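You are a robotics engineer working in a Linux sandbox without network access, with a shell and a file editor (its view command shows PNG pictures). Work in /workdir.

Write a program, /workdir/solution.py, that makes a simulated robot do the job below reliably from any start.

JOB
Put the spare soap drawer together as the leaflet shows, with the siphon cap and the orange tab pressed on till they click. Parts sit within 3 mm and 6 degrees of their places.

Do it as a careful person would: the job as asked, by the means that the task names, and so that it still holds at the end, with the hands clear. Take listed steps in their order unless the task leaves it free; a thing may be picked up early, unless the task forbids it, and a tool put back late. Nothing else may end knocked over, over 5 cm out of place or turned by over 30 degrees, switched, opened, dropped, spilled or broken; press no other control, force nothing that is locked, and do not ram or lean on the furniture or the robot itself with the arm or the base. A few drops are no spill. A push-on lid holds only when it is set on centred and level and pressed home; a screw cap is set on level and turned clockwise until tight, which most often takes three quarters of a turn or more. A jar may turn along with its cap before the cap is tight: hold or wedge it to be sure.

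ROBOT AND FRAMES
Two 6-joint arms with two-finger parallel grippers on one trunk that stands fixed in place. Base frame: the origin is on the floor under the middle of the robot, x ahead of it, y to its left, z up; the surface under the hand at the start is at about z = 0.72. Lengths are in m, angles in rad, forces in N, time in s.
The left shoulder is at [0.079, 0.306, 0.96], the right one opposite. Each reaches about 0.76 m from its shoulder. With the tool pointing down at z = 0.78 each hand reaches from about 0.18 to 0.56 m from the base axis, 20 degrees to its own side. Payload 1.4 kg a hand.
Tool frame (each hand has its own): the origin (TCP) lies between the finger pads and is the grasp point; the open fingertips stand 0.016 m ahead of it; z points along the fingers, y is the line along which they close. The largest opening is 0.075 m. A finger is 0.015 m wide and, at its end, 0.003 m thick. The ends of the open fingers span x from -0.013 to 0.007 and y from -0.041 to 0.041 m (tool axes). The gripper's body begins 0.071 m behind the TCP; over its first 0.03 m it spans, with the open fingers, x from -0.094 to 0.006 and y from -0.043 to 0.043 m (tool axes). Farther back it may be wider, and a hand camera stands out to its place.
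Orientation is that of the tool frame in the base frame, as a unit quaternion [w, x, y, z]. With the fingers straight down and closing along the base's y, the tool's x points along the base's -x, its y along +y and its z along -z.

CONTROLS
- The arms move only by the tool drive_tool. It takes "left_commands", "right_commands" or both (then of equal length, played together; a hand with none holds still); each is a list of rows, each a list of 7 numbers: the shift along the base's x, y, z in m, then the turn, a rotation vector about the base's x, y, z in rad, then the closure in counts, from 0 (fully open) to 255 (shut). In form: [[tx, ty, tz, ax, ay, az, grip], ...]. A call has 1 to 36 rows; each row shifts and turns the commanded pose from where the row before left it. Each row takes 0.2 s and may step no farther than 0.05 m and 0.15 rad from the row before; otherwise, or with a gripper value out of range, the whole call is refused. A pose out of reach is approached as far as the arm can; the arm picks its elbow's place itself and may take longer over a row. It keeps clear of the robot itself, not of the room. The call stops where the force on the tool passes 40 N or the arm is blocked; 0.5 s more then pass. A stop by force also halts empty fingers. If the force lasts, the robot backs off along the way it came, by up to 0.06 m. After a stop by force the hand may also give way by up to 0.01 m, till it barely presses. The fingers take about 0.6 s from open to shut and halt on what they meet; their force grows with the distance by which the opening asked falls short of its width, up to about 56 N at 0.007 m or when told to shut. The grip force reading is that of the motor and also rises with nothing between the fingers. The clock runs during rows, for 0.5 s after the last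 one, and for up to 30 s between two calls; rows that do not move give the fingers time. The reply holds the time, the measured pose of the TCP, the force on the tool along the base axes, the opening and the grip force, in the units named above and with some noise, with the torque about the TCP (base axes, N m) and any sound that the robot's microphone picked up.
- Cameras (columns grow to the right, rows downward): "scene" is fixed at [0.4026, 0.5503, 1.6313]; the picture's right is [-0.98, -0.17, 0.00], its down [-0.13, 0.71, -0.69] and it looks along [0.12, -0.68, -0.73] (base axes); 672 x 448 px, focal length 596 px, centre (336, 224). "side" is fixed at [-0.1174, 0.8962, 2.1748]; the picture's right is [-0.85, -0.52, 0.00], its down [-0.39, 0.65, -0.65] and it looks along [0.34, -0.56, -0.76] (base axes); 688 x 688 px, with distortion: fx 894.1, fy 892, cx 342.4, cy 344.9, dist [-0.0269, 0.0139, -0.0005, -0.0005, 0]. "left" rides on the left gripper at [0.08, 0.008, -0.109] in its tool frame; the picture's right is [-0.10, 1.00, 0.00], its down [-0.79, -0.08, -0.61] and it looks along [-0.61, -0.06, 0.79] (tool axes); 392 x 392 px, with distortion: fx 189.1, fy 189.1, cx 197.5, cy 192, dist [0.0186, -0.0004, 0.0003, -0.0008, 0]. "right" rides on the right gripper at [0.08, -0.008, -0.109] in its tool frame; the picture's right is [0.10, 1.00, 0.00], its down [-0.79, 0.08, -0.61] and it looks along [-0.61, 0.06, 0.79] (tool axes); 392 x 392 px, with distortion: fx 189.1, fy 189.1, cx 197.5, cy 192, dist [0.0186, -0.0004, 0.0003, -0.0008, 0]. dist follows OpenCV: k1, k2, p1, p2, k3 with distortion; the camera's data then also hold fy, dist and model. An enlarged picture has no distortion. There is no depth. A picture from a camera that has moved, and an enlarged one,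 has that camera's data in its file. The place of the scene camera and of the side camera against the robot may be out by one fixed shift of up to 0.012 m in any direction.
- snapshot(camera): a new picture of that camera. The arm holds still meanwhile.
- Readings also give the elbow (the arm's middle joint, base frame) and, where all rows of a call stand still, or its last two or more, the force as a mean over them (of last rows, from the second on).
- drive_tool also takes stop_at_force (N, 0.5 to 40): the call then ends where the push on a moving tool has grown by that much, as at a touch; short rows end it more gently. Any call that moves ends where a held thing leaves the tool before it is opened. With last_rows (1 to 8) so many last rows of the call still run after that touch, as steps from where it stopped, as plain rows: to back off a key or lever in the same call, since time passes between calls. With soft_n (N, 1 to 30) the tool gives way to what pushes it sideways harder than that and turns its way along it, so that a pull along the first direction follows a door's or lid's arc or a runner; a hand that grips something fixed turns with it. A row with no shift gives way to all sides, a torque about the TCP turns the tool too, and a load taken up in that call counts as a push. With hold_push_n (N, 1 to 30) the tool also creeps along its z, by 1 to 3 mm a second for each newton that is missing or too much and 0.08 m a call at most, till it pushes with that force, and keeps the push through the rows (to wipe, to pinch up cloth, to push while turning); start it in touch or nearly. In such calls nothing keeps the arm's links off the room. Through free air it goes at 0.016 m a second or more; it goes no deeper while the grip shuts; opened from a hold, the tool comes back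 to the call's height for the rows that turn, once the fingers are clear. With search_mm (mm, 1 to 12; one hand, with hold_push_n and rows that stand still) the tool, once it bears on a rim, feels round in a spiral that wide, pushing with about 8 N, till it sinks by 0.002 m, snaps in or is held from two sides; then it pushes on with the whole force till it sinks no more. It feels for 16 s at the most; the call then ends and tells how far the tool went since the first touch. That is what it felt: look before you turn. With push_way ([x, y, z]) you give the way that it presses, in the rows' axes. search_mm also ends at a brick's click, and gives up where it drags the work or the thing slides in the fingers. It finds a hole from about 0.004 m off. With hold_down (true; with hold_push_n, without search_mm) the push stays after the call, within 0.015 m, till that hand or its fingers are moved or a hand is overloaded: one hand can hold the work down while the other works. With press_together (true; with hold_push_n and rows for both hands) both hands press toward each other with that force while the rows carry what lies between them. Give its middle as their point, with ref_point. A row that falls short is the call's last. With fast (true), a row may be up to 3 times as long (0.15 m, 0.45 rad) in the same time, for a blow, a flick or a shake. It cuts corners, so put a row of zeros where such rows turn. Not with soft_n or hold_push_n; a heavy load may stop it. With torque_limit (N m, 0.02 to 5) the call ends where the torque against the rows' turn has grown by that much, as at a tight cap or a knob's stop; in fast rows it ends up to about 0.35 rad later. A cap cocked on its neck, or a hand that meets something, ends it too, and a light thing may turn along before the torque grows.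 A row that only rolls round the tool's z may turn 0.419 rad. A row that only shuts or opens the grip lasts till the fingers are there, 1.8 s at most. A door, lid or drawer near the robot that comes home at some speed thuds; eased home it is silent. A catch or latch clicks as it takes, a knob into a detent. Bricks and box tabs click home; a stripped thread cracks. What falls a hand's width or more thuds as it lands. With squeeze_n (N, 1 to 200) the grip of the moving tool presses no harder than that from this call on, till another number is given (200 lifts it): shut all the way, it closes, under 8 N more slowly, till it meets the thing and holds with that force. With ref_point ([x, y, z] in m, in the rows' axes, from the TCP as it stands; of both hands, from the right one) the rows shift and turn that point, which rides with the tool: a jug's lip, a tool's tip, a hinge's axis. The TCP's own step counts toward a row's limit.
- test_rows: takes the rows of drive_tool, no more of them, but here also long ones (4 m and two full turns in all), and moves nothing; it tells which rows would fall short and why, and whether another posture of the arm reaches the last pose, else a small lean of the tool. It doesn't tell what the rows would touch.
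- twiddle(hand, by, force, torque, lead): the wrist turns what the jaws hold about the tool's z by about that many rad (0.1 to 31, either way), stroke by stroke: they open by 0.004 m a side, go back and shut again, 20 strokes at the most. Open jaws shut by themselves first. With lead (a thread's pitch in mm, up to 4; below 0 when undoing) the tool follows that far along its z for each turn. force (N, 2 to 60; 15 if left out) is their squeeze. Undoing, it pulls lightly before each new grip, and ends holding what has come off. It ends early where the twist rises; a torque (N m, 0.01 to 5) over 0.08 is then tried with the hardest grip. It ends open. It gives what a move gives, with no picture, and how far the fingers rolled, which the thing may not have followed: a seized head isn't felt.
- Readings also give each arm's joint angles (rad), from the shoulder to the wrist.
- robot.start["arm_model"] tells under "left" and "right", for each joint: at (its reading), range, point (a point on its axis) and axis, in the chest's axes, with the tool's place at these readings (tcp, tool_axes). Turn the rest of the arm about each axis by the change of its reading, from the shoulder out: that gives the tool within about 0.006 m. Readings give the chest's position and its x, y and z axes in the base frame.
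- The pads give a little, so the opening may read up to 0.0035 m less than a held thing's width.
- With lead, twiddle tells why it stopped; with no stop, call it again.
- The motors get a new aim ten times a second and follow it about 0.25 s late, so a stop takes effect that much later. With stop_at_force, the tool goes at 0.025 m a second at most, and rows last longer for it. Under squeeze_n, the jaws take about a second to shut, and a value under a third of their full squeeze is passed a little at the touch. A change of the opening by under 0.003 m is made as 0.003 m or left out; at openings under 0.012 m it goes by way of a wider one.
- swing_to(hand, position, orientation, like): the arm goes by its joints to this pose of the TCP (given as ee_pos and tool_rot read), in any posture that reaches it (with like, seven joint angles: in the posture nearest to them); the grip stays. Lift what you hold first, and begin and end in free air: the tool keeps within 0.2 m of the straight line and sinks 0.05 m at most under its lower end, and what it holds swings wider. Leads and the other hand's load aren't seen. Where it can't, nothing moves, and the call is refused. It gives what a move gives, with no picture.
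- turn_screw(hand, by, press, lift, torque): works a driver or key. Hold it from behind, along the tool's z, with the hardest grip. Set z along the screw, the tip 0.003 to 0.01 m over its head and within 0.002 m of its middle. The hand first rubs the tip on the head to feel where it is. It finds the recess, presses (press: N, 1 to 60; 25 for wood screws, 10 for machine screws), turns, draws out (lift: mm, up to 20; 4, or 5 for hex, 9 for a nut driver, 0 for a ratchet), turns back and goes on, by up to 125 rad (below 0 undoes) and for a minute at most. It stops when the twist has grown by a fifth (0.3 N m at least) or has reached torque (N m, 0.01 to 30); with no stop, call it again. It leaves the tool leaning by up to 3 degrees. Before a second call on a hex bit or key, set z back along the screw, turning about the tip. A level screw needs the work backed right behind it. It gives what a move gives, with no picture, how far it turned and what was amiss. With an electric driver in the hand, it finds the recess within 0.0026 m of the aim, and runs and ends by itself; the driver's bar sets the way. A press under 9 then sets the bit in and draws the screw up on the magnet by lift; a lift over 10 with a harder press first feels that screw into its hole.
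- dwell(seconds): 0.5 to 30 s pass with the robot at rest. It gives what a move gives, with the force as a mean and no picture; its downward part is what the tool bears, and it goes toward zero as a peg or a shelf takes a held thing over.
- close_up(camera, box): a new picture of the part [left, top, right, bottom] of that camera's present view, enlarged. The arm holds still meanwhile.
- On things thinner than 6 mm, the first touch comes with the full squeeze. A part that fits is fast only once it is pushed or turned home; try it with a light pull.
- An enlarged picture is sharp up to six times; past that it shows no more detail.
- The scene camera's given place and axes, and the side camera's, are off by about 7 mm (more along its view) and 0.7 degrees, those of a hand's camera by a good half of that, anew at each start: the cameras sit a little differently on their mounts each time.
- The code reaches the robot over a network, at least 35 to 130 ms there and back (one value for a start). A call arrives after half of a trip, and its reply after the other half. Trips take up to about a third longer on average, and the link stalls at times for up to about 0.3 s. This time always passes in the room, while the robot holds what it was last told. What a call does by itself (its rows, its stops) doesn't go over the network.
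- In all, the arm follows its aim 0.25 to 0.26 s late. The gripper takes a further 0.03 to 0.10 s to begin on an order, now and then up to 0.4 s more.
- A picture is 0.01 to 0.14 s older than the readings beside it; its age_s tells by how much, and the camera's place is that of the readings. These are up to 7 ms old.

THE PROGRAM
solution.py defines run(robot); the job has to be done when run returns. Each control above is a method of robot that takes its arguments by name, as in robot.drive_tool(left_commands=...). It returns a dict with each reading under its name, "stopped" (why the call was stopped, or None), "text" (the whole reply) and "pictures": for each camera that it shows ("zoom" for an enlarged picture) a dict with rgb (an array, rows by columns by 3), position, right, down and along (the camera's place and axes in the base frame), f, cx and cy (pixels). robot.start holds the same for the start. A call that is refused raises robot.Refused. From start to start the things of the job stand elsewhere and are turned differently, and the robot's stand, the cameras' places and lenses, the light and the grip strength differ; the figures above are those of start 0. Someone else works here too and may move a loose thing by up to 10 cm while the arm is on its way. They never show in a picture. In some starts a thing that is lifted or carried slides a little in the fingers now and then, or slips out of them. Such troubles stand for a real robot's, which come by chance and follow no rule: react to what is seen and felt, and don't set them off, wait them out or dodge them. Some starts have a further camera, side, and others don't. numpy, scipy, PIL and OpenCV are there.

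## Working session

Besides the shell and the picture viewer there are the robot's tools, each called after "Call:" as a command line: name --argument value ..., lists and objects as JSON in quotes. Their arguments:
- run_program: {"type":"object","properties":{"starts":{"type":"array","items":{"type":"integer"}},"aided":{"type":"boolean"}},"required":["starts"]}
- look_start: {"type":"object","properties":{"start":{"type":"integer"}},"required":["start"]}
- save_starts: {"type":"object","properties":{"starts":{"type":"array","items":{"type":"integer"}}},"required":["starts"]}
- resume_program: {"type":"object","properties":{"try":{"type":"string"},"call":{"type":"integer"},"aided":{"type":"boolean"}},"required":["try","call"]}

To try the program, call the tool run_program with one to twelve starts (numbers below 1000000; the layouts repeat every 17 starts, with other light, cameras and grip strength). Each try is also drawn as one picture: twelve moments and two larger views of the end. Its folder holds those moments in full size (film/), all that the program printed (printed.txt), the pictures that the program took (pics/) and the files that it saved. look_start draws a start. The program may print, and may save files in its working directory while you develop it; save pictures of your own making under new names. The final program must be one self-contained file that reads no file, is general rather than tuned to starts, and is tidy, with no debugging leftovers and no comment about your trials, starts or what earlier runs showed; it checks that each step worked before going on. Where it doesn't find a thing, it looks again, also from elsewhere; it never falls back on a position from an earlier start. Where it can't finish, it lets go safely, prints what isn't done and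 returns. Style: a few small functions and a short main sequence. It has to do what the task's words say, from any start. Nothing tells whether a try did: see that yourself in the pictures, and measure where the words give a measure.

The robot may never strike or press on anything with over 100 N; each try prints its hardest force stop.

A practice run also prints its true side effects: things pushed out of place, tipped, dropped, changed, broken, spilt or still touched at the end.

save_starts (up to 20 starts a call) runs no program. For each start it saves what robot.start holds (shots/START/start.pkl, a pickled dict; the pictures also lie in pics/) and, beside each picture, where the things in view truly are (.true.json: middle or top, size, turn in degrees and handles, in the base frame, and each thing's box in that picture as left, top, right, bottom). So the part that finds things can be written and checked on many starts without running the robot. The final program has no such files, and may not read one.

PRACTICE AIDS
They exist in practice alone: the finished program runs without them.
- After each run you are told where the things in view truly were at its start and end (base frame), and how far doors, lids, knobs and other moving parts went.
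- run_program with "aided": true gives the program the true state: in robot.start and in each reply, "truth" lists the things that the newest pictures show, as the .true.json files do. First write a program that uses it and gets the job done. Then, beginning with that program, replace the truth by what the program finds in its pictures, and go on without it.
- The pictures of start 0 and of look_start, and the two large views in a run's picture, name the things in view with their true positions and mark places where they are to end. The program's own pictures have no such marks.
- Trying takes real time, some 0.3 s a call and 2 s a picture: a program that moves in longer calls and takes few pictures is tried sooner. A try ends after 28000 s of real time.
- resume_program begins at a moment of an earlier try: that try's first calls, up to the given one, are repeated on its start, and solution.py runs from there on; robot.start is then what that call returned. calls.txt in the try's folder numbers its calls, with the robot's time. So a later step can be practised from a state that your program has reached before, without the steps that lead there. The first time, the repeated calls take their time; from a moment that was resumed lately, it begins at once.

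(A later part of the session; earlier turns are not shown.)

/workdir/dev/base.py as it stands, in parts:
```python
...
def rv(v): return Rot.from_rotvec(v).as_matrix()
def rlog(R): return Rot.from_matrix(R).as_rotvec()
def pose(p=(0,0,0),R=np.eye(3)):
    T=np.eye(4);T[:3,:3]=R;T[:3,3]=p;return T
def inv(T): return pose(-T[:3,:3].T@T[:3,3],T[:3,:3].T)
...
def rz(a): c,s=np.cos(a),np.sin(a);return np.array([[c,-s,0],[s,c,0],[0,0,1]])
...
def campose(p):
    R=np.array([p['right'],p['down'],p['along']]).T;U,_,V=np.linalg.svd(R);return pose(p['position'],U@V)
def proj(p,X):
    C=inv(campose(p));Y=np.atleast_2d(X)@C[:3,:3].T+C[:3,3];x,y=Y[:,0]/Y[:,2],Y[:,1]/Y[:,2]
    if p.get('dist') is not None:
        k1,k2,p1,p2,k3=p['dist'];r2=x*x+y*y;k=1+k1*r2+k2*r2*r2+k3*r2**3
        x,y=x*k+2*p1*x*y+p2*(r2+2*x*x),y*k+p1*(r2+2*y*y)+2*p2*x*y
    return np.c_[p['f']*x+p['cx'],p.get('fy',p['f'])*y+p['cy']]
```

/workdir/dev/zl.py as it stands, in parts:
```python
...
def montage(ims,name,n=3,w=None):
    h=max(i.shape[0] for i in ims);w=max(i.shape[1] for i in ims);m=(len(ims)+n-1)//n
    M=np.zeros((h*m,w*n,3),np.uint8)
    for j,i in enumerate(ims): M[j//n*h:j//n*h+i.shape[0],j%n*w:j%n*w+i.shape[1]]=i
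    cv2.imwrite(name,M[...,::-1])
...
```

View /workdir/m1.png

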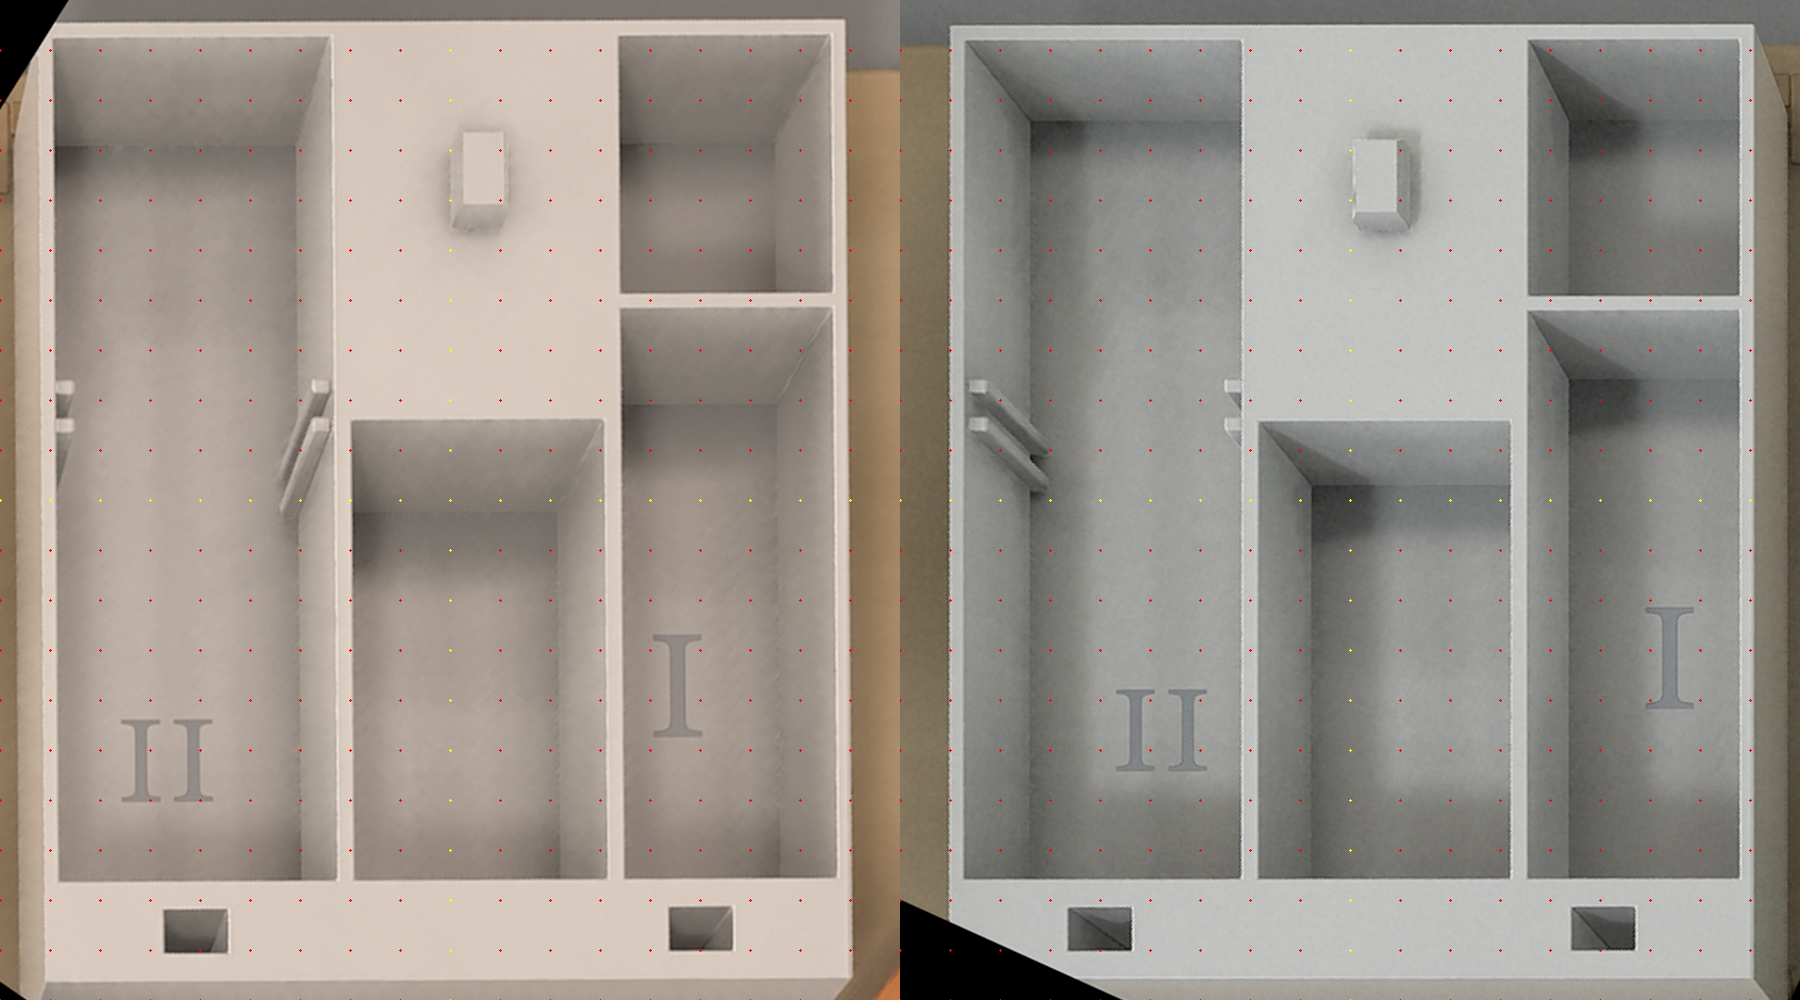

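View /workdir/m2.png

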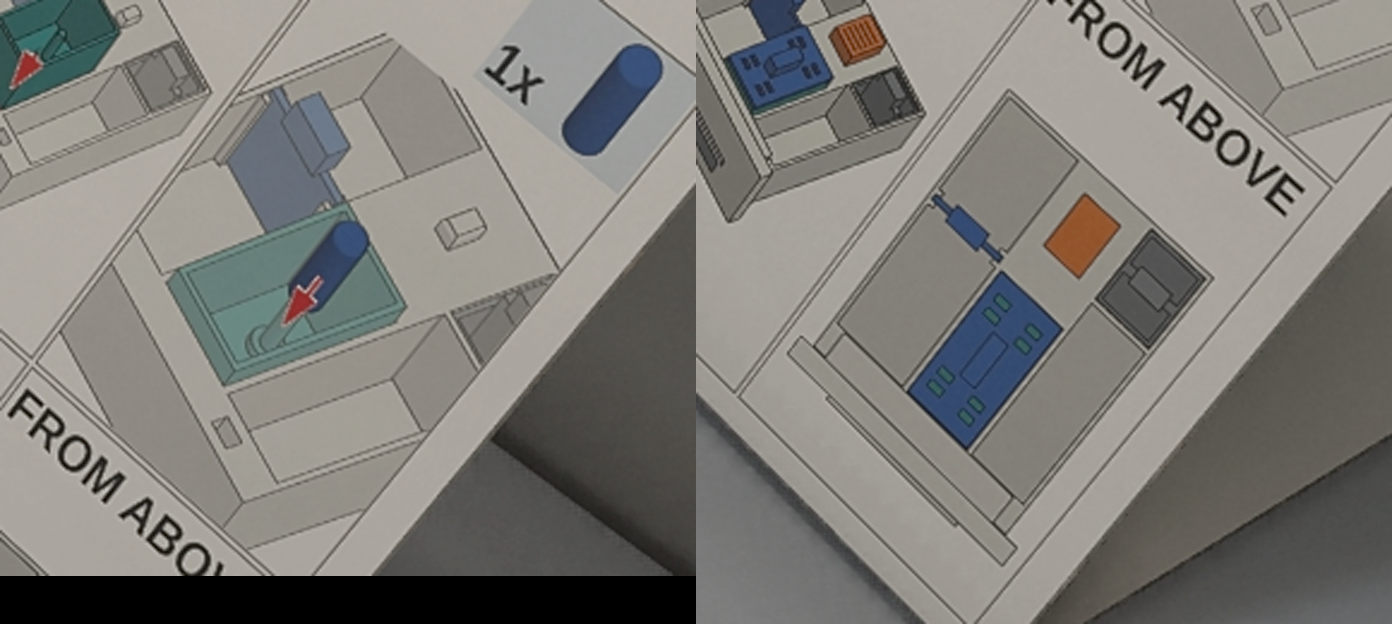

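```bash
cd /workdir; cat > dev/cad.py <<'E'
import sys; sys.path.insert(0,'/workdir/dev')
from base import *
I3=np.eye(3)
def box(x0,x1,y0,y1,z0,z1,r=0.): return ('box',np.array([x0,y0,z0],float),np.array([x1,y1,z1],float),r)
def cb(w,d,z0,z1,r=0.,x=0,y=0): return box(x-w/2,x+w/2,y-d/2,y+d/2,z0,z1,r)
def cyl(rad,z0,z1,r=0.,x=0,y=0,bore=0): return ('cyl',rad,z0,z1,r,x,y,bore)
def taper(w0,d0,z0,w1,d1,z1,x=0,y=0): return ('tap',w0,d0,z0,w1,d1,z1,x,y)
def tub(w,d,z0,z1,t): return [box(-w/2,-w/2+t,-d/2,d/2,z0,z1),box(w/2-t,w/2,-d/2,d/2,z0,z1),box(-w/2+t,w/2-t,-d/2,-d/2+t,z0,z1),box(-w/2+t,w/2-t,d/2-t,d/2,z0,z1)]
class Shape:
    def __init__(s,prims,step=2.,like=None):
        s.counts=[];rows=[];s.solids=[];it=iter(like.counts) if like else None
        def line(a,b,A,B,r,k):
            L=np.linalg.norm(b-a);n=next(it) if it else max(1,int(L/step));s.counts.append(n)
            for f in (np.arange(n)+.5)/n: rows.append(np.r_[a+f*(b-a),(b-a)/max(L,1e-9),A,B,r,k])
        def ring(c,R,A,sg,r,k):
            n=next(it) if it else max(12,int(2*np.pi*R/step));s.counts.append(n)
            for a in np.arange(n)*2*np.pi/n:
                e=np.array([np.cos(a),np.sin(a),0]);rows.append(np.r_[c+R*e,np.cross(I3[2],e),A,sg*e,r,k])
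        for k,p in enumerate(prims):
            if p[0]=='box':
                _,lo,hi,r=p;s.solids.append(np.c_[np.r_[I3,-I3],np.r_[hi,-lo]-.3*r])
                for t in range(3):
                    i,j=(t+1)%3,(t+2)%3
                    for si in(-1,1):
                        for sj in(-1,1):
                            a=lo+r;a[i]=hi[i]-r if si>0 else a[i];a[j]=hi[j]-r if sj>0 else a[j];b=a.copy();b[t]=hi[t]-r
                            line(a,b,si*I3[i],sj*I3[j],r,k)
            elif p[0]=='tap':
                _,w0,d0,z0,w1,d1,z1,x,y=p;S=[(1,1),(-1,1),(-1,-1),(1,-1)]
                lo=[np.array([x+a*w0/2,y+b*d0/2,z0]) for a,b in S];hi=[np.array([x+a*w1/2,y+b*d1/2,z1]) for a,b in S]
                N=[np.cross(lo[(i+1)%4]-lo[i],hi[i]-lo[i]) for i in range(4)];N=[n/np.linalg.norm(n) for n in N]
                s.solids.append(np.array([np.r_[n,n@a] for n,a in zip(N,lo)]+[[0,0,1,z1],[0,0,-1,-z0]]))
                for i in range(4):
                    line(lo[i],lo[(i+1)%4],N[i],-I3[2],0,k);line(hi[i],hi[(i+1)%4],N[i],I3[2],0,k);line(lo[i],hi[i],N[i],N[i-1],0,k)
            else:
                _,R,z0,z1,r,x,y,bore=p;c=np.array([x,y,0.]);a=np.arange(16)*np.pi/8;N=np.c_[np.cos(a),np.sin(a),0*a]
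                s.solids.append(np.r_[np.c_[N,N@c+R*.97-.3*r],[[0,0,1,z1-.3*r],[0,0,-1,-z0]]])
                for si in(-1,1):
                    for sj in(-1,1): line(c+z0*I3[2],c+(z1-r)*I3[2],si*I3[0],sj*I3[1],R,k)
                ring(c+z0*I3[2],R,-I3[2],1,0,k);ring(c+(z1-r)*I3[2],R-r,I3[2],1,r,k)
                if bore: ring(c+z0*I3[2],bore,-I3[2],-1,0,k)
        E=np.array(rows);s.own=E[:,13].astype(int)
        if like: s.keep=like.keep
        else:
            P,A,B,r=E[:,:3],E[:,6:9],E[:,9:12],E[:,12:13];s.keep=np.ones(len(E),bool)
            for k,H in enumerate(s.solids):
                for Q in(P+.05*(A-B),P+.05*(B-A),P+.05*(A+B)):
                    Q=Q+.75*r*(A+B);s.keep&=~((Q@H[:,:3].T<H[:,3]).all(1)&(s.own!=k))
        E=E[s.keep];s.own=s.own[s.keep];s.P,s.T,s.A,s.B,s.r=E[:,:3]/1e3,E[:,3:6],E[:,6:9],E[:,9:12],E[:,12]/1e3
        s.solids=[H*[1,1,1,1e-3] for H in s.solids]
    def outline(s,eye):
        v=eye-s.P;v/=np.linalg.norm(v,axis=1)[:,None];n=np.cross(s.T,v);n/=np.linalg.norm(n,axis=1)[:,None]+1e-9
        n*=np.where((n*(s.A+s.B)).sum(1)<0,-1,1)[:,None];a,b=(s.A*v).sum(1),(s.B*v).sum(1)
        d=np.linalg.norm(eye-s.P,axis=1);sn=(s.r/d)[:,None]
        return s.P+s.r[:,None]*(n*np.sqrt(1-sn**2)+sn*v),np.where(s.r>0,a*b<0,np.maximum(a,b)>.03),a*b<0
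    def visible(s,eye):
        X,ok,sil=s.outline(eye)
        i=np.flatnonzero(ok);ok[i]=~blocked(X[i]+2e-4*(s.A+s.B)[i],eye,s.solids)
        return X,ok,sil
def blocked(X,eye,solids):
    out=np.zeros(len(X),bool)
    for H in solids:
        f0=X@H[:,:3].T-H[:,3];f1=H[:,:3]@eye-H[:,3];d=f0-f1;d[np.abs(d)<1e-12]=1e-12;t=f0/d
        out|=np.where(d>0,t,0).max(1).clip(0)<np.where(d<0,t,1).min(1).clip(None,1)
    return out
def prep(p):
    if 'img' not in p: p['img']=cv2.GaussianBlur(np.log(p['rgb'].astype(np.float32)+12),(0,0),.7)
    return p['img']
def search(p,u,n,R,sig):
    img=prep(p);s=np.arange(-R-1,R+1.01,.5);t=np.c_[-n[:,1],n[:,0]];prof=0
    for k in(-2,-1,0,1,2):
        q=(u[:,None]+s[None,:,None]*n[:,None]+k*t[:,None]-.5).astype(np.float32)
        prof=prof+cv2.remap(img,q[...,0],q[...,1],cv2.INTER_LINEAR,borderMode=cv2.BORDER_REPLICATE)/5
    d=prof[:,2:]-prof[:,:-2];m=d.mean(2,keepdims=True);g=np.sqrt(m[...,0]**2+3*((d-m)**2).sum(2));s=s[1:-1]
    pk=(g[:,1:-1]>=g[:,2:])&(g[:,1:-1]>g[:,:-2]);sc=pk*np.sqrt(g[:,1:-1])*np.exp(-.5*(s[1:-1]/sig)**2)
    j=sc.argmax(1)+1;i=np.arange(len(u));a,b,c=g[i,j-1],g[i,j],g[i,j+1]
    return s[j]+.25*((a-c)/(a-2*b+c-1e-9)).clip(-1,1),b*(sc.max(1)>0)
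def xf(T,X): return X@T[:3,:3].T+T[:3,3]
def bump(T,x): return pose(T[:3,3]+x[:3],rv(x[3:6])@T[:3,:3])
def match(p,sh,T,sig,extra=None):
    eye=xf(inv(T),np.array(p['position']));X,ok,sil=sh.visible(eye)
    if extra is not None: ok&=extra(X,eye)
    u=proj(p,xf(T,X));t=proj(p,xf(T,X+1e-3*sh.T))-u;L=np.linalg.norm(t,axis=1);H,W=p['rgb'].shape[:2]
    ok&=(u>4).all(1)&(u[:,0]<W-4)&(u[:,1]<H-4)&(L>.25*np.percentile(L,90))
    i=np.flatnonzero(ok);n=np.c_[t[i,1],-t[i,0]]/L[i,None];d,g=search(p,u[i],n,int(2.5*sig)+1,sig)
    return i,u[i]+d[:,None]*n,n,g,d
def refine(p,sh,T,sigs=(8,6,4,3,2,1.5,1.5,1),extra=None,rot=.02,dz=.03):
    T0=T
    for sig in sigs:
        i,u,n,g,d=match(p,sh,T,sig,extra);X=sh.outline(xf(inv(T),np.array(p['position'])))[0][i]
        for it in range(3):
            f=lambda x:((proj(p,xf(bump(T,x),X))-u)*n).sum(1)
            r=f(np.zeros(6));J=np.array([(f(1e-5*e)-r)/1e-5 for e in np.eye(6)]).T
            w=g/(g+.03)/(1+(r/(.5*sig))**2)/sig**2*.3;L=np.diag(1/np.array([dz]*3+[rot,rot,1])**2)
            e=np.r_[T[:3,3]-T0[:3,3],rlog(T[:3,:3]@T0[:3,:3].T)]
            T=bump(T,-np.linalg.solve(J.T@(w[:,None]*J)+L,J.T@(w*r)+L@e))
    return T,np.mean((np.abs(r)<1)*g/(g+.02))
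def coarse(p,sh,T,R=90,yaws=(0,),scales=(1,)):
    img=cv2.GaussianBlur(prep(p),(0,0),1.);gx=cv2.Sobel(img,-1,1,0)/8;gy=cv2.Sobel(img,-1,0,1)/8;maps=[]
    for a in np.arange(8)*np.pi/8:
        d=gx*np.cos(a)+gy*np.sin(a);e=-gx*np.sin(a)+gy*np.cos(a);g=(np.linalg.norm(d,axis=2)-np.linalg.norm(e,axis=2)).clip(0);g=g/(g+.03)
        maps.append(np.pad(cv2.GaussianBlur(g,(0,0),2),R+400))
    best=(-1,)
    for yaw in yaws:
      for scl in scales:
        T1=bump(T,np.r_[(T[:3,3]-p['position'])*(scl-1),0,0,yaw]);X,ok,_=sh.visible(xf(inv(T1),np.array(p['position'])));u=proj(p,xf(T1,X[ok]));t=proj(p,xf(T1,(X+1e-3*sh.T)[ok]))-u
        b=np.round((np.arctan2(t[:,1],t[:,0])+np.pi/2)/(np.pi/8)).astype(int)%8;S=0
        for (x,y),k in zip(u.astype(int).clip(-399,840)+400,b): S=S+maps[k][y:y+2*R+1,x:x+2*R+1]
        y,x=np.unravel_index(S.argmax(),S.shape);C=campose(p);z=xf(inv(C),T1[:3,3])[2]
        best=max(best,(S.max()/len(u),bump(T1,np.r_[C[:3,:3]@[x-R,y-R,0]*z/p['f'],0,0,0])),key=lambda a:a[0])
    return best[1]
def draw(p,sh,T,im=None,k=1,extra=None,col=(255,0,0)):
    if im is None: im=cv2.resize((255*(p['rgb']/255.)**.7).astype(np.uint8),None,fx=k,fy=k,interpolation=cv2.INTER_CUBIC)
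    eye=xf(inv(T),np.array(p['position']));X,ok,_=sh.visible(eye)
    if extra is not None: ok&=extra(X,eye)
    for u in proj(p,xf(T,X[ok]))*k-.5: cv2.circle(im,(int(u[0]*16),int(u[1]*16)),14,col,-1,cv2.LINE_AA,4)
    return im
def fitparams(make,par,free,views,step=2.,rounds=(3,2,1.5,1,1),extra=None,rot=.015):
    par=dict(par);T0=[v[1] for v in views]
    for sig in rounds:
        base=Shape(make(**par),step);var=[Shape(make(**{**par,k:par[k]+.01}),step,base) for k in free];m=len(free);N=m+6*len(views)
        M=[match(p,base,T,sig,extra) for p,T in views];x=np.zeros(N);blocks=[]
        for v,((p,T),(i,u,n,g,d)) in enumerate(zip(views,M)):
            eye=xf(inv(T),np.array(p['position']));X=base.outline(eye)[0][i]
            f=lambda T,X:((proj(p,xf(T,X))-u)*n).sum(1);r=f(T,X);J=np.zeros((len(r),N))
            for k,s in enumerate(var): J[:,k]=(f(T,s.outline(eye)[0][i])-r)/.01
            for k,e in enumerate(np.eye(6)): J[:,m+6*v+k]=(f(bump(T,1e-5*e),X)-r)/1e-5
            blocks.append((r,J,g))
        r,J,g=[np.concatenate(b) for b in zip(*blocks)]
        L=np.diag(1/np.r_[[2.]*m,[.05,.05,.05,rot,rot,1]*len(views)]**2);e=np.r_[np.zeros(m),np.concatenate([np.r_[0,0,0,rlog(T[:3,:3]@t[:3,:3].T)] for (p,T),t in zip(views,T0)])]
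        for it in range(6):
            w=g/(g+.03)/(1+((r+J@x)/(.5*sig))**2)*.5;H=J.T@(w[:,None]*J)+L;x=-np.linalg.solve(H,J.T@(w*r)+L@e)
        for k,dx in zip(free,x): par[k]+=dx
        views=[(p,bump(T,x[m+6*v:m+6*v+6])) for v,(p,T) in enumerate(views)]
    sd=np.sqrt(np.diag(np.linalg.inv(H)))
    print(' '.join('%s=%.2f(%.2f)'%(k,par[k],s) for k,s in zip(free,sd)),'| med %.2f'%np.median(np.abs(r+J@x)))
    return par,views
def around(im,p,c,size,k=1,out=400):
    u=proj(p,c)[0]*k;s=size*p['f']*k/np.linalg.norm(np.array(c)-p['position'])/out
    return cv2.warpAffine(im,np.array([[s,0,u[0]-s*out/2],[0,s,u[1]-s*out/2]]),(out,out),flags=cv2.INTER_AREA|cv2.WARP_INVERSE_MAP)
E
cat > dev/fit_body.py <<'E'
from cad import *
from zl import *
def body(W=80,D=95,H=50,xl=-77,x1=-21.7,x2=-18.7,x3=32,x4=35,xr=77,yf=-75.7,yb=92,ym=15.8,y1=38,y2=41,hx=50,hw=12.8,hy=-85.7,hd=8.8,ry=19.5,rg=5,rt=2.5,rl=3.5,rh=48,sx=6.5,sy=62.5,sw=11,sd=17,sw1=8.5,sd1=14.5,sh=58):
    P=[box(-W,xl,yf,D,0,H),box(xr,W,yf,D,0,H),box(xl,xr,yb,D,0,H),box(x1,x2,yf,yb,0,H),box(x3,x4,yf,yb,0,H),box(x2,x3,ym,yb,0,H),box(x4,xr,y1,y2,0,H),box(xl,xr,yf,yb,0,3),
       box(-W,W,-D,hy-hd/2,0,H),box(-W,W,hy+hd/2,yf,0,H),box(-W,-hx-hw/2,hy-hd/2,hy+hd/2,0,H),box(-hx+hw/2,hx-hw/2,hy-hd/2,hy+hd/2,0,H),box(hx+hw/2,W,hy-hd/2,hy+hd/2,0,H),taper(sw,sd,H,sw1,sd1,sh,sx,sy)]
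    for a,b in((xl,xl+rl),(x1-rl,x1)): P+=[box(a,b,ry+rg/2,ry+rg/2+rt,3,rh),box(a,b,ry-rg/2-rt,ry-rg/2,3,rh)]
    return P
import inspect
def defaults(f): return {k:v.default for k,v in inspect.signature(f).parameters.items()}
if __name__=='__main__':
    par=defaults(body);sh=Shape(body());views=[]
    for s,cam,k,z,th in Z:
        if k!='body': continue
        g=th['gate'];a=np.radians(g['yaw']);T=pose(np.array(g['centre'])+rz(a)@[.171,-.219,-.03],rz(a-np.pi/2))
        T=coarse(z,sh,T,yaws=(-.015,0,.015),scales=(.99,1,1.01));T,sc=refine(z,sh,T);print(s,cam,round(sc,2),end='; ')
        if sc>.35: views.append((z,T))
    par,views=fitparams(body,par,[k for k in par if k!='D'],views)
    sh=Shape(body(**par));montage([draw(p,sh,T,k=1.3) for p,T in views if p['rgb'].shape[0]>500][1:3],'/workdir/m1.png',2)
E
cd dev; time python3 fit_body.py
```

```text
2 scene 0.82; 2 side 0.53; 3 scene 0.9; 3 side 0.8; 5 scene 0.85; 5 side 0.77; 12 scene 0.85; 12 side 0.63; 14 scene 0.82; 14 side 0.76; 16 scene 0.88; 16 side 0.67; W=79.96(0.03) H=49.26(0.05) xl=-77.06(0.04) x1=-21.98(0.03) x2=-18.54(0.04) x3=31.53(0.04) x4=34.97(0.04) xr=77.02(0.04) yf=-75.09(0.03) yb=91.95(0.04) ym=15.96(0.05) y1=37.94(0.06) y2=40.90(0.05) hx=50.00(0.06) hw=12.57(0.12) hy=-85.03(0.05) hd=8.58(0.09) ry=19.97(0.04) rg=4.72(0.08) rt=2.86(0.06) rl=3.77(0.05) rh=47.10(0.15) sx=6.58(0.08) sy=61.99(0.08) sw=10.59(0.48) sd=17.03(0.40) sw1=8.08(0.16) sd1=14.08(0.18) sh=57.35(0.12) | med 0.10
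real	0m35.188s
user	0m34.898s
sys	0m1.261s
```

View /workdir/m1.png

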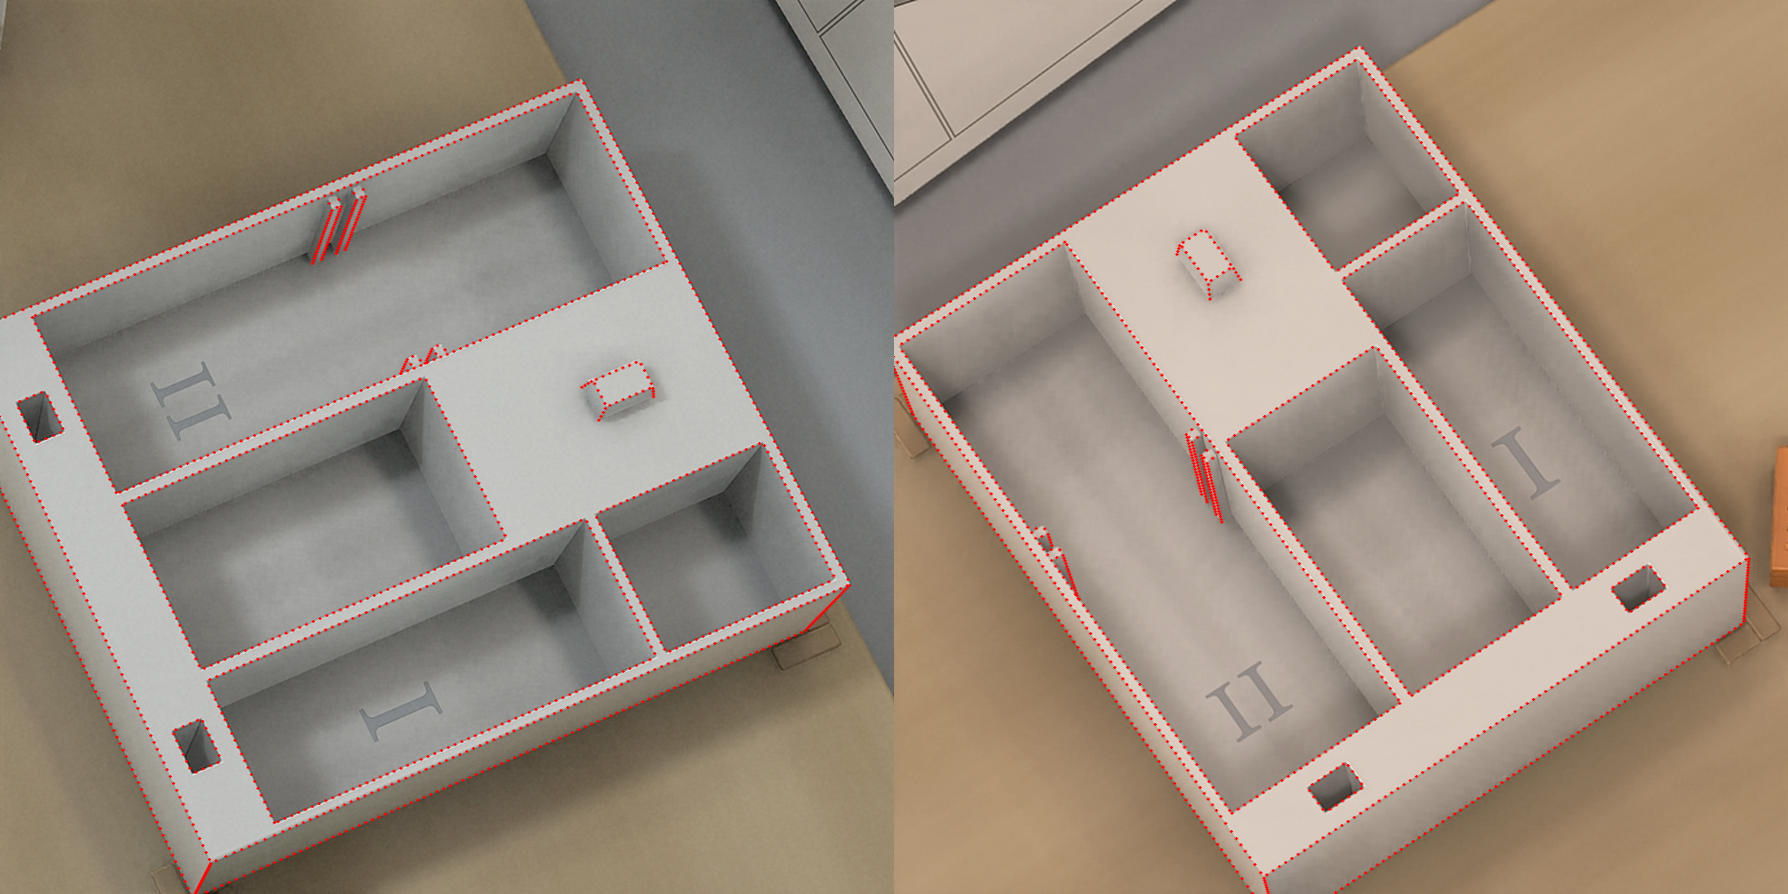

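```bash
cd /workdir/dev; python3 - <<'E'
import re
s=open('cad.py').read()
s=s.replace("def fitparams(make,par,free,views,step=2.,rounds=(3,2,1.5,1,1),extra=None,rot=.015):","def fitparams(make,par,free,views,step=2.,rounds=(3,2,1.5,1,1),extra=None,rot=.015,dz=.05,z0=None):")
s=s.replace("[.05,.05,.05,rot,rot,1]*len(views)","[.05,.05,dz,rot,rot,1]*len(views)").replace("np.r_[0,0,0,rlog(T[:3,:3]@t[:3,:3].T)] for (p,T),t in zip(views,T0)","np.r_[0,0,0 if z0 is None else T[2,3]-z0,rlog(T[:3,:3]@t[:3,:3].T) if z0 is None else np.cross([0,0,1],T[:3,2])] for (p,T),t in zip(views,T0)")
s=s.replace("L=np.diag(1/np.array([dz]*3+[rot,rot,1])**2)","L=np.diag(1/np.array([.03,.03,dz]+[rot,rot,1])**2)")
s+='''
import inspect
def defaults(f): return {k:v.default for k,v in inspect.signature(f).parameters.items()}
def recam(p,D):
    C=D@campose(p);q={k:v for k,v in p.items() if k!='img'};q.update(position=C[:3,3],right=C[:3,0],down=C[:3,1],along=C[:3,2]);return q
'''
open('cad.py','w').write(s)
E
cat > shapes0.py <<'E'
from cad import *
def body(z0=.7):
    H=50
    P=[box(-80,-77,-75,95,z0,H),box(77,80,-75,95,z0,H),box(-77,77,92,95,z0,H),box(-22,-18.5,-75,92,z0,H),box(31.5,35,-75,92,z0,H),box(-18.5,31.5,16,92,z0,H),box(35,77,38,41,z0,H),box(-77,77,-75,92,z0,3),
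       box(-80,80,-95,-89.3,z0,H),box(-80,80,-80.7,-75,z0,H),box(-80,-56.3,-89.3,-80.7,z0,H),box(-43.7,43.7,-89.3,-80.7,z0,H),box(56.3,80,-89.3,-80.7,z0,H),taper(10.5,16.5,H,8,14,58,6.5,62)]
    for a,b in((-77,-73),(-26,-22)): P+=[box(a,b,22.35,25.3,3,48),box(a,b,14.7,17.65,3,48)]
    return P
def sieve(w=41,d=50,h=47,t=2,z0=2.,dt=6,dh=50,hw=26,hd=12,h0=51,h1=63,r=2):
    return tub(w,d,z0,h,t)+[cb(w-2*t,dt,2,dh),cb(hw,hd,h0,h1,r)]
def cup(w=49,d=90,h=56,t=2.5,z0=2.,py=20,pr=3.5,ph=36,br=8,bh=5):
    return tub(w,d,z0,h,t)+[cb(w-2*t,d-2*t,z0,3),cyl(pr,bh,ph,0,0,py),cyl(br,3,bh,0,0,py)]
def grid(w=49,d=90,z0=6,z1=9,hw=12,hd=32,h1=22,r=2,sx=11.5,sw=9,sd=5,y1=21,y2=31):
    xs=[-w/2,-sx-sw/2,-sx+sw/2,sx-sw/2,sx+sw/2,w/2];ys=[-d/2,-y2-sd/2,-y2+sd/2,-y1-sd/2,-y1+sd/2,y1-sd/2,y1+sd/2,y2-sd/2,y2+sd/2,d/2]
    return [box(xs[i],xs[i+1],-d/2,d/2,z0,z1) for i in(0,2,4)]+[box(xs[i],xs[i+1],ys[j],ys[j+1],z0,z1) for i in(1,3) for j in(0,2,4,6,8)]+[cb(hw,hd,z1-2,h1,r)]
def gate(w=54,t=4,h=49,hw=26,hd=12,h0=49,h1=61,r=2):
    return [cb(w,t,16,h),cb(hw,hd,h0,h1,r)]
def tab(w=28,d=38,h=13.5,r=1,z0=0.):
    return [cb(w,d,z0,9),cb(w,d,7,h,r)]
def panel(w=180,t=12,h=68,r=3,lw=150,ld=20,l0=52,l1=56,px=50,pw=12,pd=8,py=10,p0=32):
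    return [box(-w/2,w/2,-t,0,0,h,r),box(-lw/2,lw/2,0,ld,l0,l1),cb(pw,pd,p0,l0,0,px,py),cb(pw,pd,p0,l0,0,-px,py)]
def cap(R=8,L=41,r=2,b=4): return [cyl(R,-L/2,L/2,r,0,0,b)]
E
cat > calib0.py <<'E'
from shapes0 import *
from zl import Z
sh=Shape(body());out=[];D={}
for s,cam,k,z,th in Z:
    if k!='body': continue
    g=th['gate'];a=np.radians(g['yaw']);T0=pose(np.array(g['centre'])+rz(a)@[.171,-.219,-.03],rz(a-np.pi/2))
    T=coarse(z,sh,T0,yaws=(-.015,0,.015),scales=(.99,1,1.01));T,sc=refine(z,sh,T,rot=.012);D[s,cam]=(inv(T),inv(T0))
for s,cam,k,z,th in Z:
    if k=='body': continue
    t=th[k];out.append((s,cam,k,recam(z,D[s,cam][0]),D[s,cam][1]@pose(t['centre'][:2]+[.729],rz(np.radians(t['yaw']))),t))
pickle.dump(out,open('parts0.pkl','wb'))
E
python3 calib0.py
cat > fit_parts.py <<'E'
from shapes0 import *
import shapes0
from zl import montage
V=pickle.load(open('parts0.pkl','rb'));ims=[]
for name in sys.argv[1:]:
    f=getattr(shapes0,name);par=defaults(f);sh=Shape(f(),1.2);views=[]
    for s,cam,k,z,T,t in V:
        if k!=name or t['tilt'] or abs(t['foot_top_z'][0]-.729)>.0015: continue
        if name=='panel': T=T@pose([0,-.003,0])
        T=coarse(z,sh,T,R=30,yaws=(-.02,0,.02));C=np.array(z['position']);T[:3,3]=C+(T[:3,3]-C)*C[2]/(C[2]-T[2,3])
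        T,sc=refine(z,sh,T,rot=.003,dz=.0005);print(s,cam,round(sc,2),end='; ')
        if sc>.2: views.append((z,T))
    par,views=fitparams(f,par,[k for k in par if k not in {'sieve':['h1'],'cup':['h'],'grid':['h1'],'gate':['h1'],'tab':['h'],'panel':['h']}[name]],views,1.2,(5,4,3,2,1.5,1,1),rot=.003,dz=.0007,z0=0)
    if name=='gate': print([T[:3,3] for p,T in views])
    sh=Shape(f(**par),1.2);ims+=[around(draw(p,sh,T,k=2),p,xf(T,sh.P.mean(0)),np.linalg.norm(np.ptp(sh.P,axis=0))*1.05,2,500) for p,T in views[2:9:3]]
montage(ims,'/workdir/m1.png',3)
E
python3 fit_parts.py sieve cup grid
```

```text
2 scene 0.45; 2 side 0.41; 3 scene 0.42; 3 side 0.55; 5 scene 0.43; 5 side 0.42; 12 scene 0.36; 12 side 0.46; 14 scene 0.61; 14 side 0.43; 16 scene 0.52; 16 side 0.37; w=40.77(0.03) d=49.70(0.03) h=43.75(0.12) t=2.31(0.02) z0=2.54(0.14) dt=5.90(0.06) dh=49.78(0.13) hw=24.16(0.11) hd=12.24(0.12) h0=49.95(0.22) r=2.18(0.25) | med 0.21
2 scene 0.74; 2 side 0.49; 3 scene 0.81; 3 side 0.62; 5 scene 0.63; 5 side 0.64; 12 scene 0.66; 12 side 0.6; 14 scene 0.72; 14 side 0.47; 16 scene 0.84; 16 side 0.36; w=48.76(0.03) d=89.57(0.05) t=2.83(0.02) z0=1.83(0.05) py=19.55(0.09) pr=3.72(0.06) ph=33.62(0.18) br=7.82(0.08) bh=4.16(0.30) | med 0.27
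2 scene 0.55; 2 side 0.51; 5 scene 0.75; 5 side 0.58; 12 scene 0.78; 12 side 0.46; 14 scene 0.74; 14 side 0.64; w=48.96(0.05) d=89.76(0.08) z0=5.32(0.25) z1=9.09(0.24) hw=11.62(0.35) hd=30.99(0.41) r=0.92(0.73) sx=12.50(0.03) sw=9.93(0.07) sd=4.92(0.04) y1=21.98(0.03) y2=31.97(0.04) | med 0.20
```

View /workdir/m1.png

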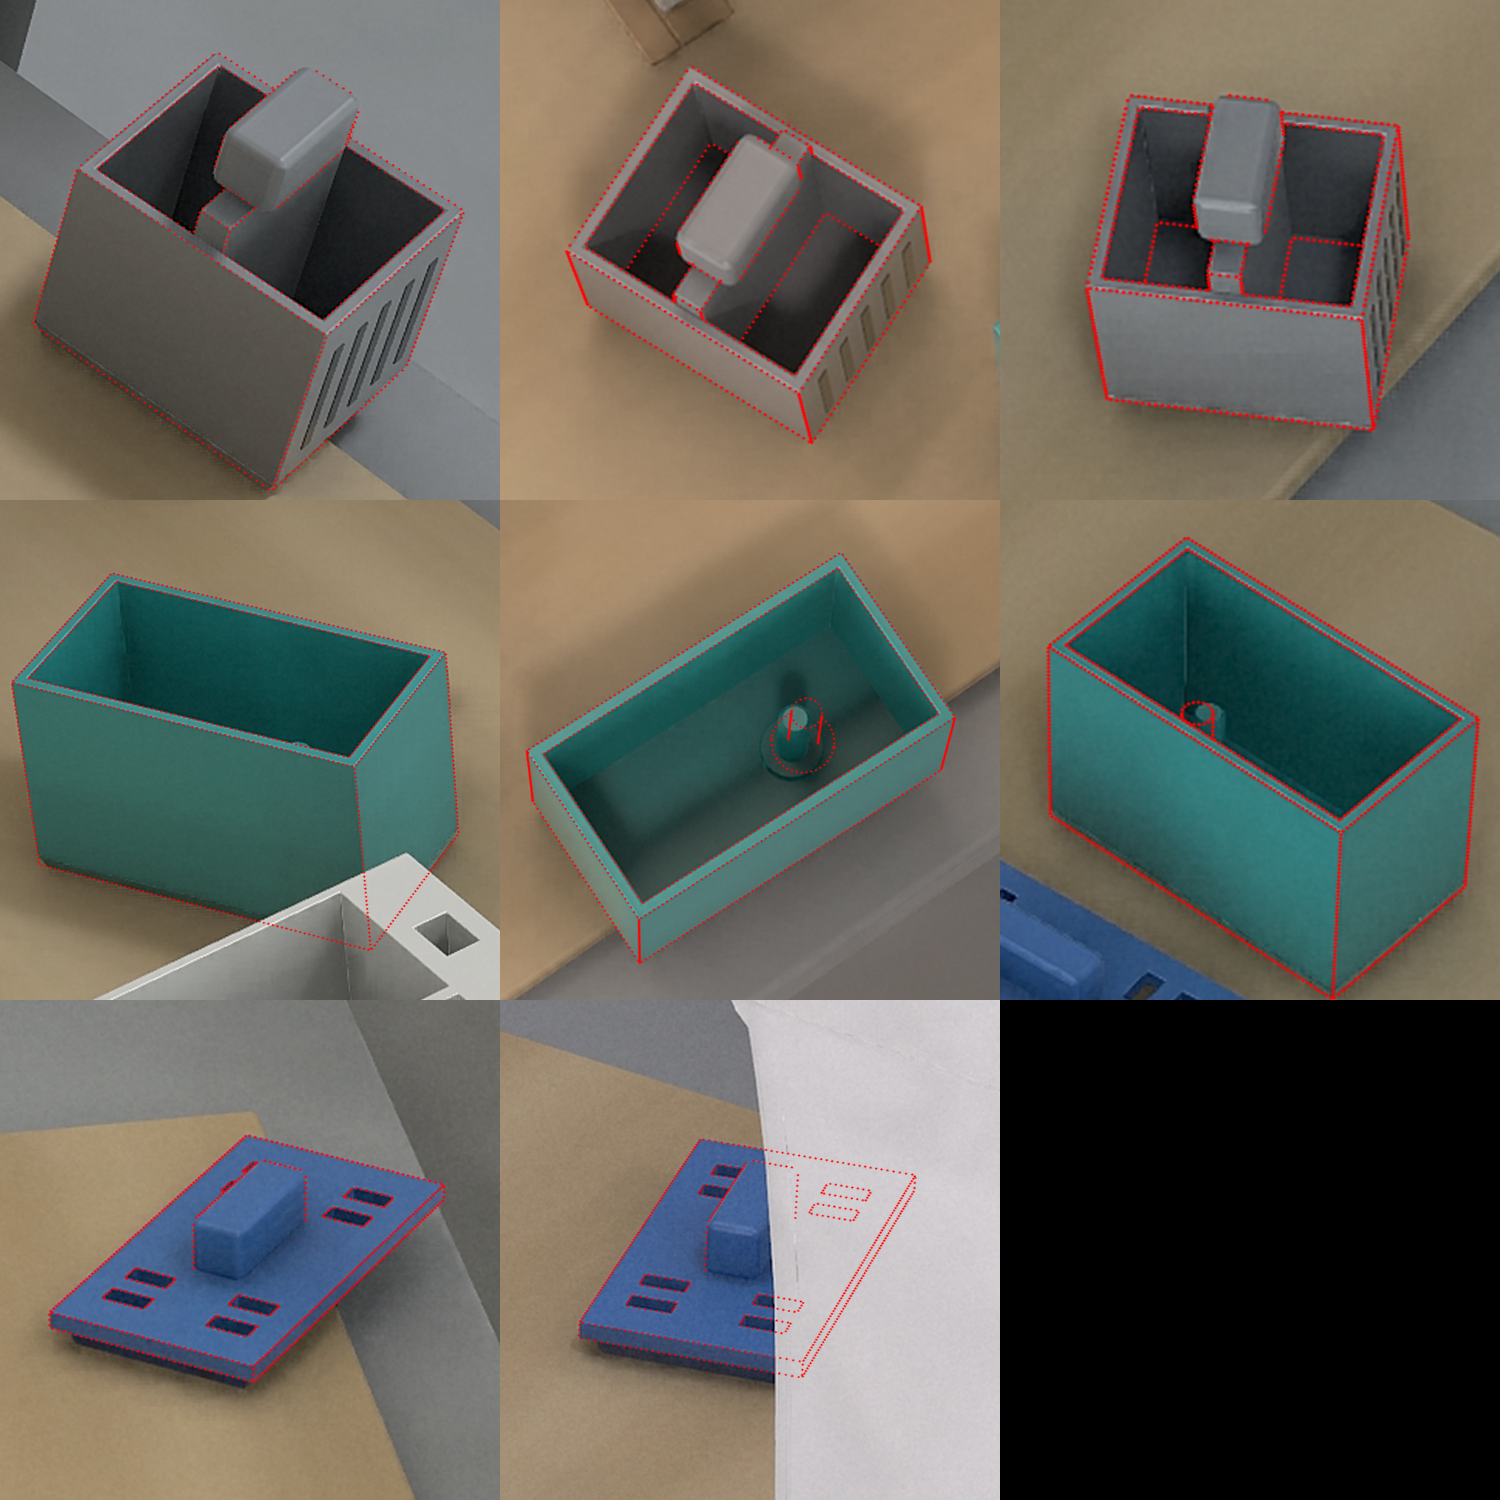

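```bash
cd /workdir/dev; python3 - <<'E'
s=open('cad.py').read()
s=s.replace("cv2.GaussianBlur(np.log(p['rgb'].astype(np.float32)+12),(0,0),.7)","cv2.GaussianBlur(p['rgb'].astype(np.float32)+12,(0,0),.7)")
s=s.replace("img=cv2.GaussianBlur(prep(p),(0,0),1.)","img=cv2.GaussianBlur(np.log(prep(p)),(0,0),1.)")
s=s.replace("    pk=(g[:,1:-1]>=g[:,2:])&(g[:,1:-1]>g[:,:-2]);sc=pk*np.sqrt(g[:,1:-1])*","    lum=prof[:,1:-1].mean(2);pk=(g[:,1:-1]>=g[:,2:])&(g[:,1:-1]>g[:,:-2]);sc=pk*np.sqrt((g/lum)[:,1:-1])*").replace("b*(sc.max(1)>0)","b/lum[i,j]*(sc.max(1)>0)")
open('cad.py','w').write(s)
s=open('shapes0.py').read()
s=s.replace("t=2.5,z0=2.,py=20,pr=3.5,ph=36,br=8,bh=5","t=3,z0=2.,py=17,pr=4,ph=34,br=8,bh=5,pt=3").replace("cyl(pr,bh,ph,0,0,py),","cyl(pr,bh,ph-3,0,0,py),cyl(pt,ph-3,ph,0,0,py),")
s=s.replace("w=41,d=50,h=47,t=2,z0=2.,dt=6,dh=50,hw=26,hd=12,h0=51","w=41,d=50,h=44,t=2.5,z0=2.,dt=6,dh=50,hw=24,hd=12,h0=50").replace("[cb(w-2*t,dt,2,dh),","[cb(w-2*t,d-2*t,z0,4),cb(w-2*t,dt,2,dh),")
s=s.replace("z0=6,z1=9,hw=12,hd=32,h1=22,r=2,sx=11.5,sw=9,sd=5,y1=21,y2=31","z0=6,z1=9.5,hw=12,hd=32,h1=22,r=2,sx=12.5,sw=10,sd=5,y1=22,y2=32")
open('shapes0.py','w').write(s)
E
python3 calib0.py; python3 fit_parts.py sieve grid | cut -d';' -f9-;  python3 fit_parts.py cup gate tab panel| sed 's/.*; //'; python3 -c "
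import cv2
i=cv2.imread('/workdir/m1.png');cv2.imwrite('/workdir/m1.png',cv2.resize(i,None,fx=.8,fy=.8,interpolation=cv2.INTER_AREA))"
```

```text
 14 scene 0.82; 14 side 0.71; 16 scene 0.84; 16 side 0.79; w=40.76(0.03) d=49.71(0.03) h=43.75(0.12) t=2.26(0.02) z0=2.45(0.15) dt=5.87(0.06) dh=49.78(0.14) hw=24.13(0.11) hd=12.18(0.12) h0=49.95(0.23) r=2.15(0.26) | med 0.19
 w=48.93(0.05) d=89.84(0.08) z0=5.39(0.23) z1=9.10(0.23) hw=11.61(0.33) hd=31.22(0.40) r=1.09(0.69) sx=12.49(0.03) sw=10.03(0.06) sd=5.05(0.04) y1=21.99(0.03) y2=31.98(0.04) | med 0.13
w=48.77(0.03) d=89.71(0.04) t=2.81(0.02) z0=1.75(0.05) py=16.05(0.06) pr=4.06(0.04) ph=36.23(0.11) br=7.60(0.05) bh=6.56(0.28) pt=2.97(0.06) | med 0.19
w=53.60(0.05) t=4.01(0.05) h=48.10(0.05) hw=25.66(0.06) hd=11.90(0.05) h0=50.10(0.09) r=-0.08(0.05) | med 0.31
[array([-0.2211, -0.1694, -0.    ]), array([-0.2208, -0.1701, -0.0001]), array([-0.2213, -0.1688,  0.0002]), array([-0.219 , -0.1703,  0.0002]), array([-0.2212, -0.1695, -0.    ]), array([-0.22  , -0.1702,  0.    ]), array([-0.2212, -0.1695, -0.    ]), array([-0.2214, -0.1709,  0.0001]), array([-0.2206, -0.1704, -0.    ]), array([-0.2188, -0.1704,  0.0002]), array([-0.2209, -0.1694,  0.0001]), array([-0.2213, -0.1705,  0.0001])]
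w=27.99(0.07) d=37.93(0.09) r=1.50(0.22) z0=-0.48(0.10) | med 0.19
w=180.17(0.09) t=13.95(0.05) r=2.92(0.08) lw=148.15(0.16) ld=20.05(0.03) l0=48.83(0.06) l1=53.40(0.04) px=50.01(0.08) pw=12.08(0.15) pd=8.75(1.79) py=10.71(0.90) p0=31.05(0.21) | med 0.10
```

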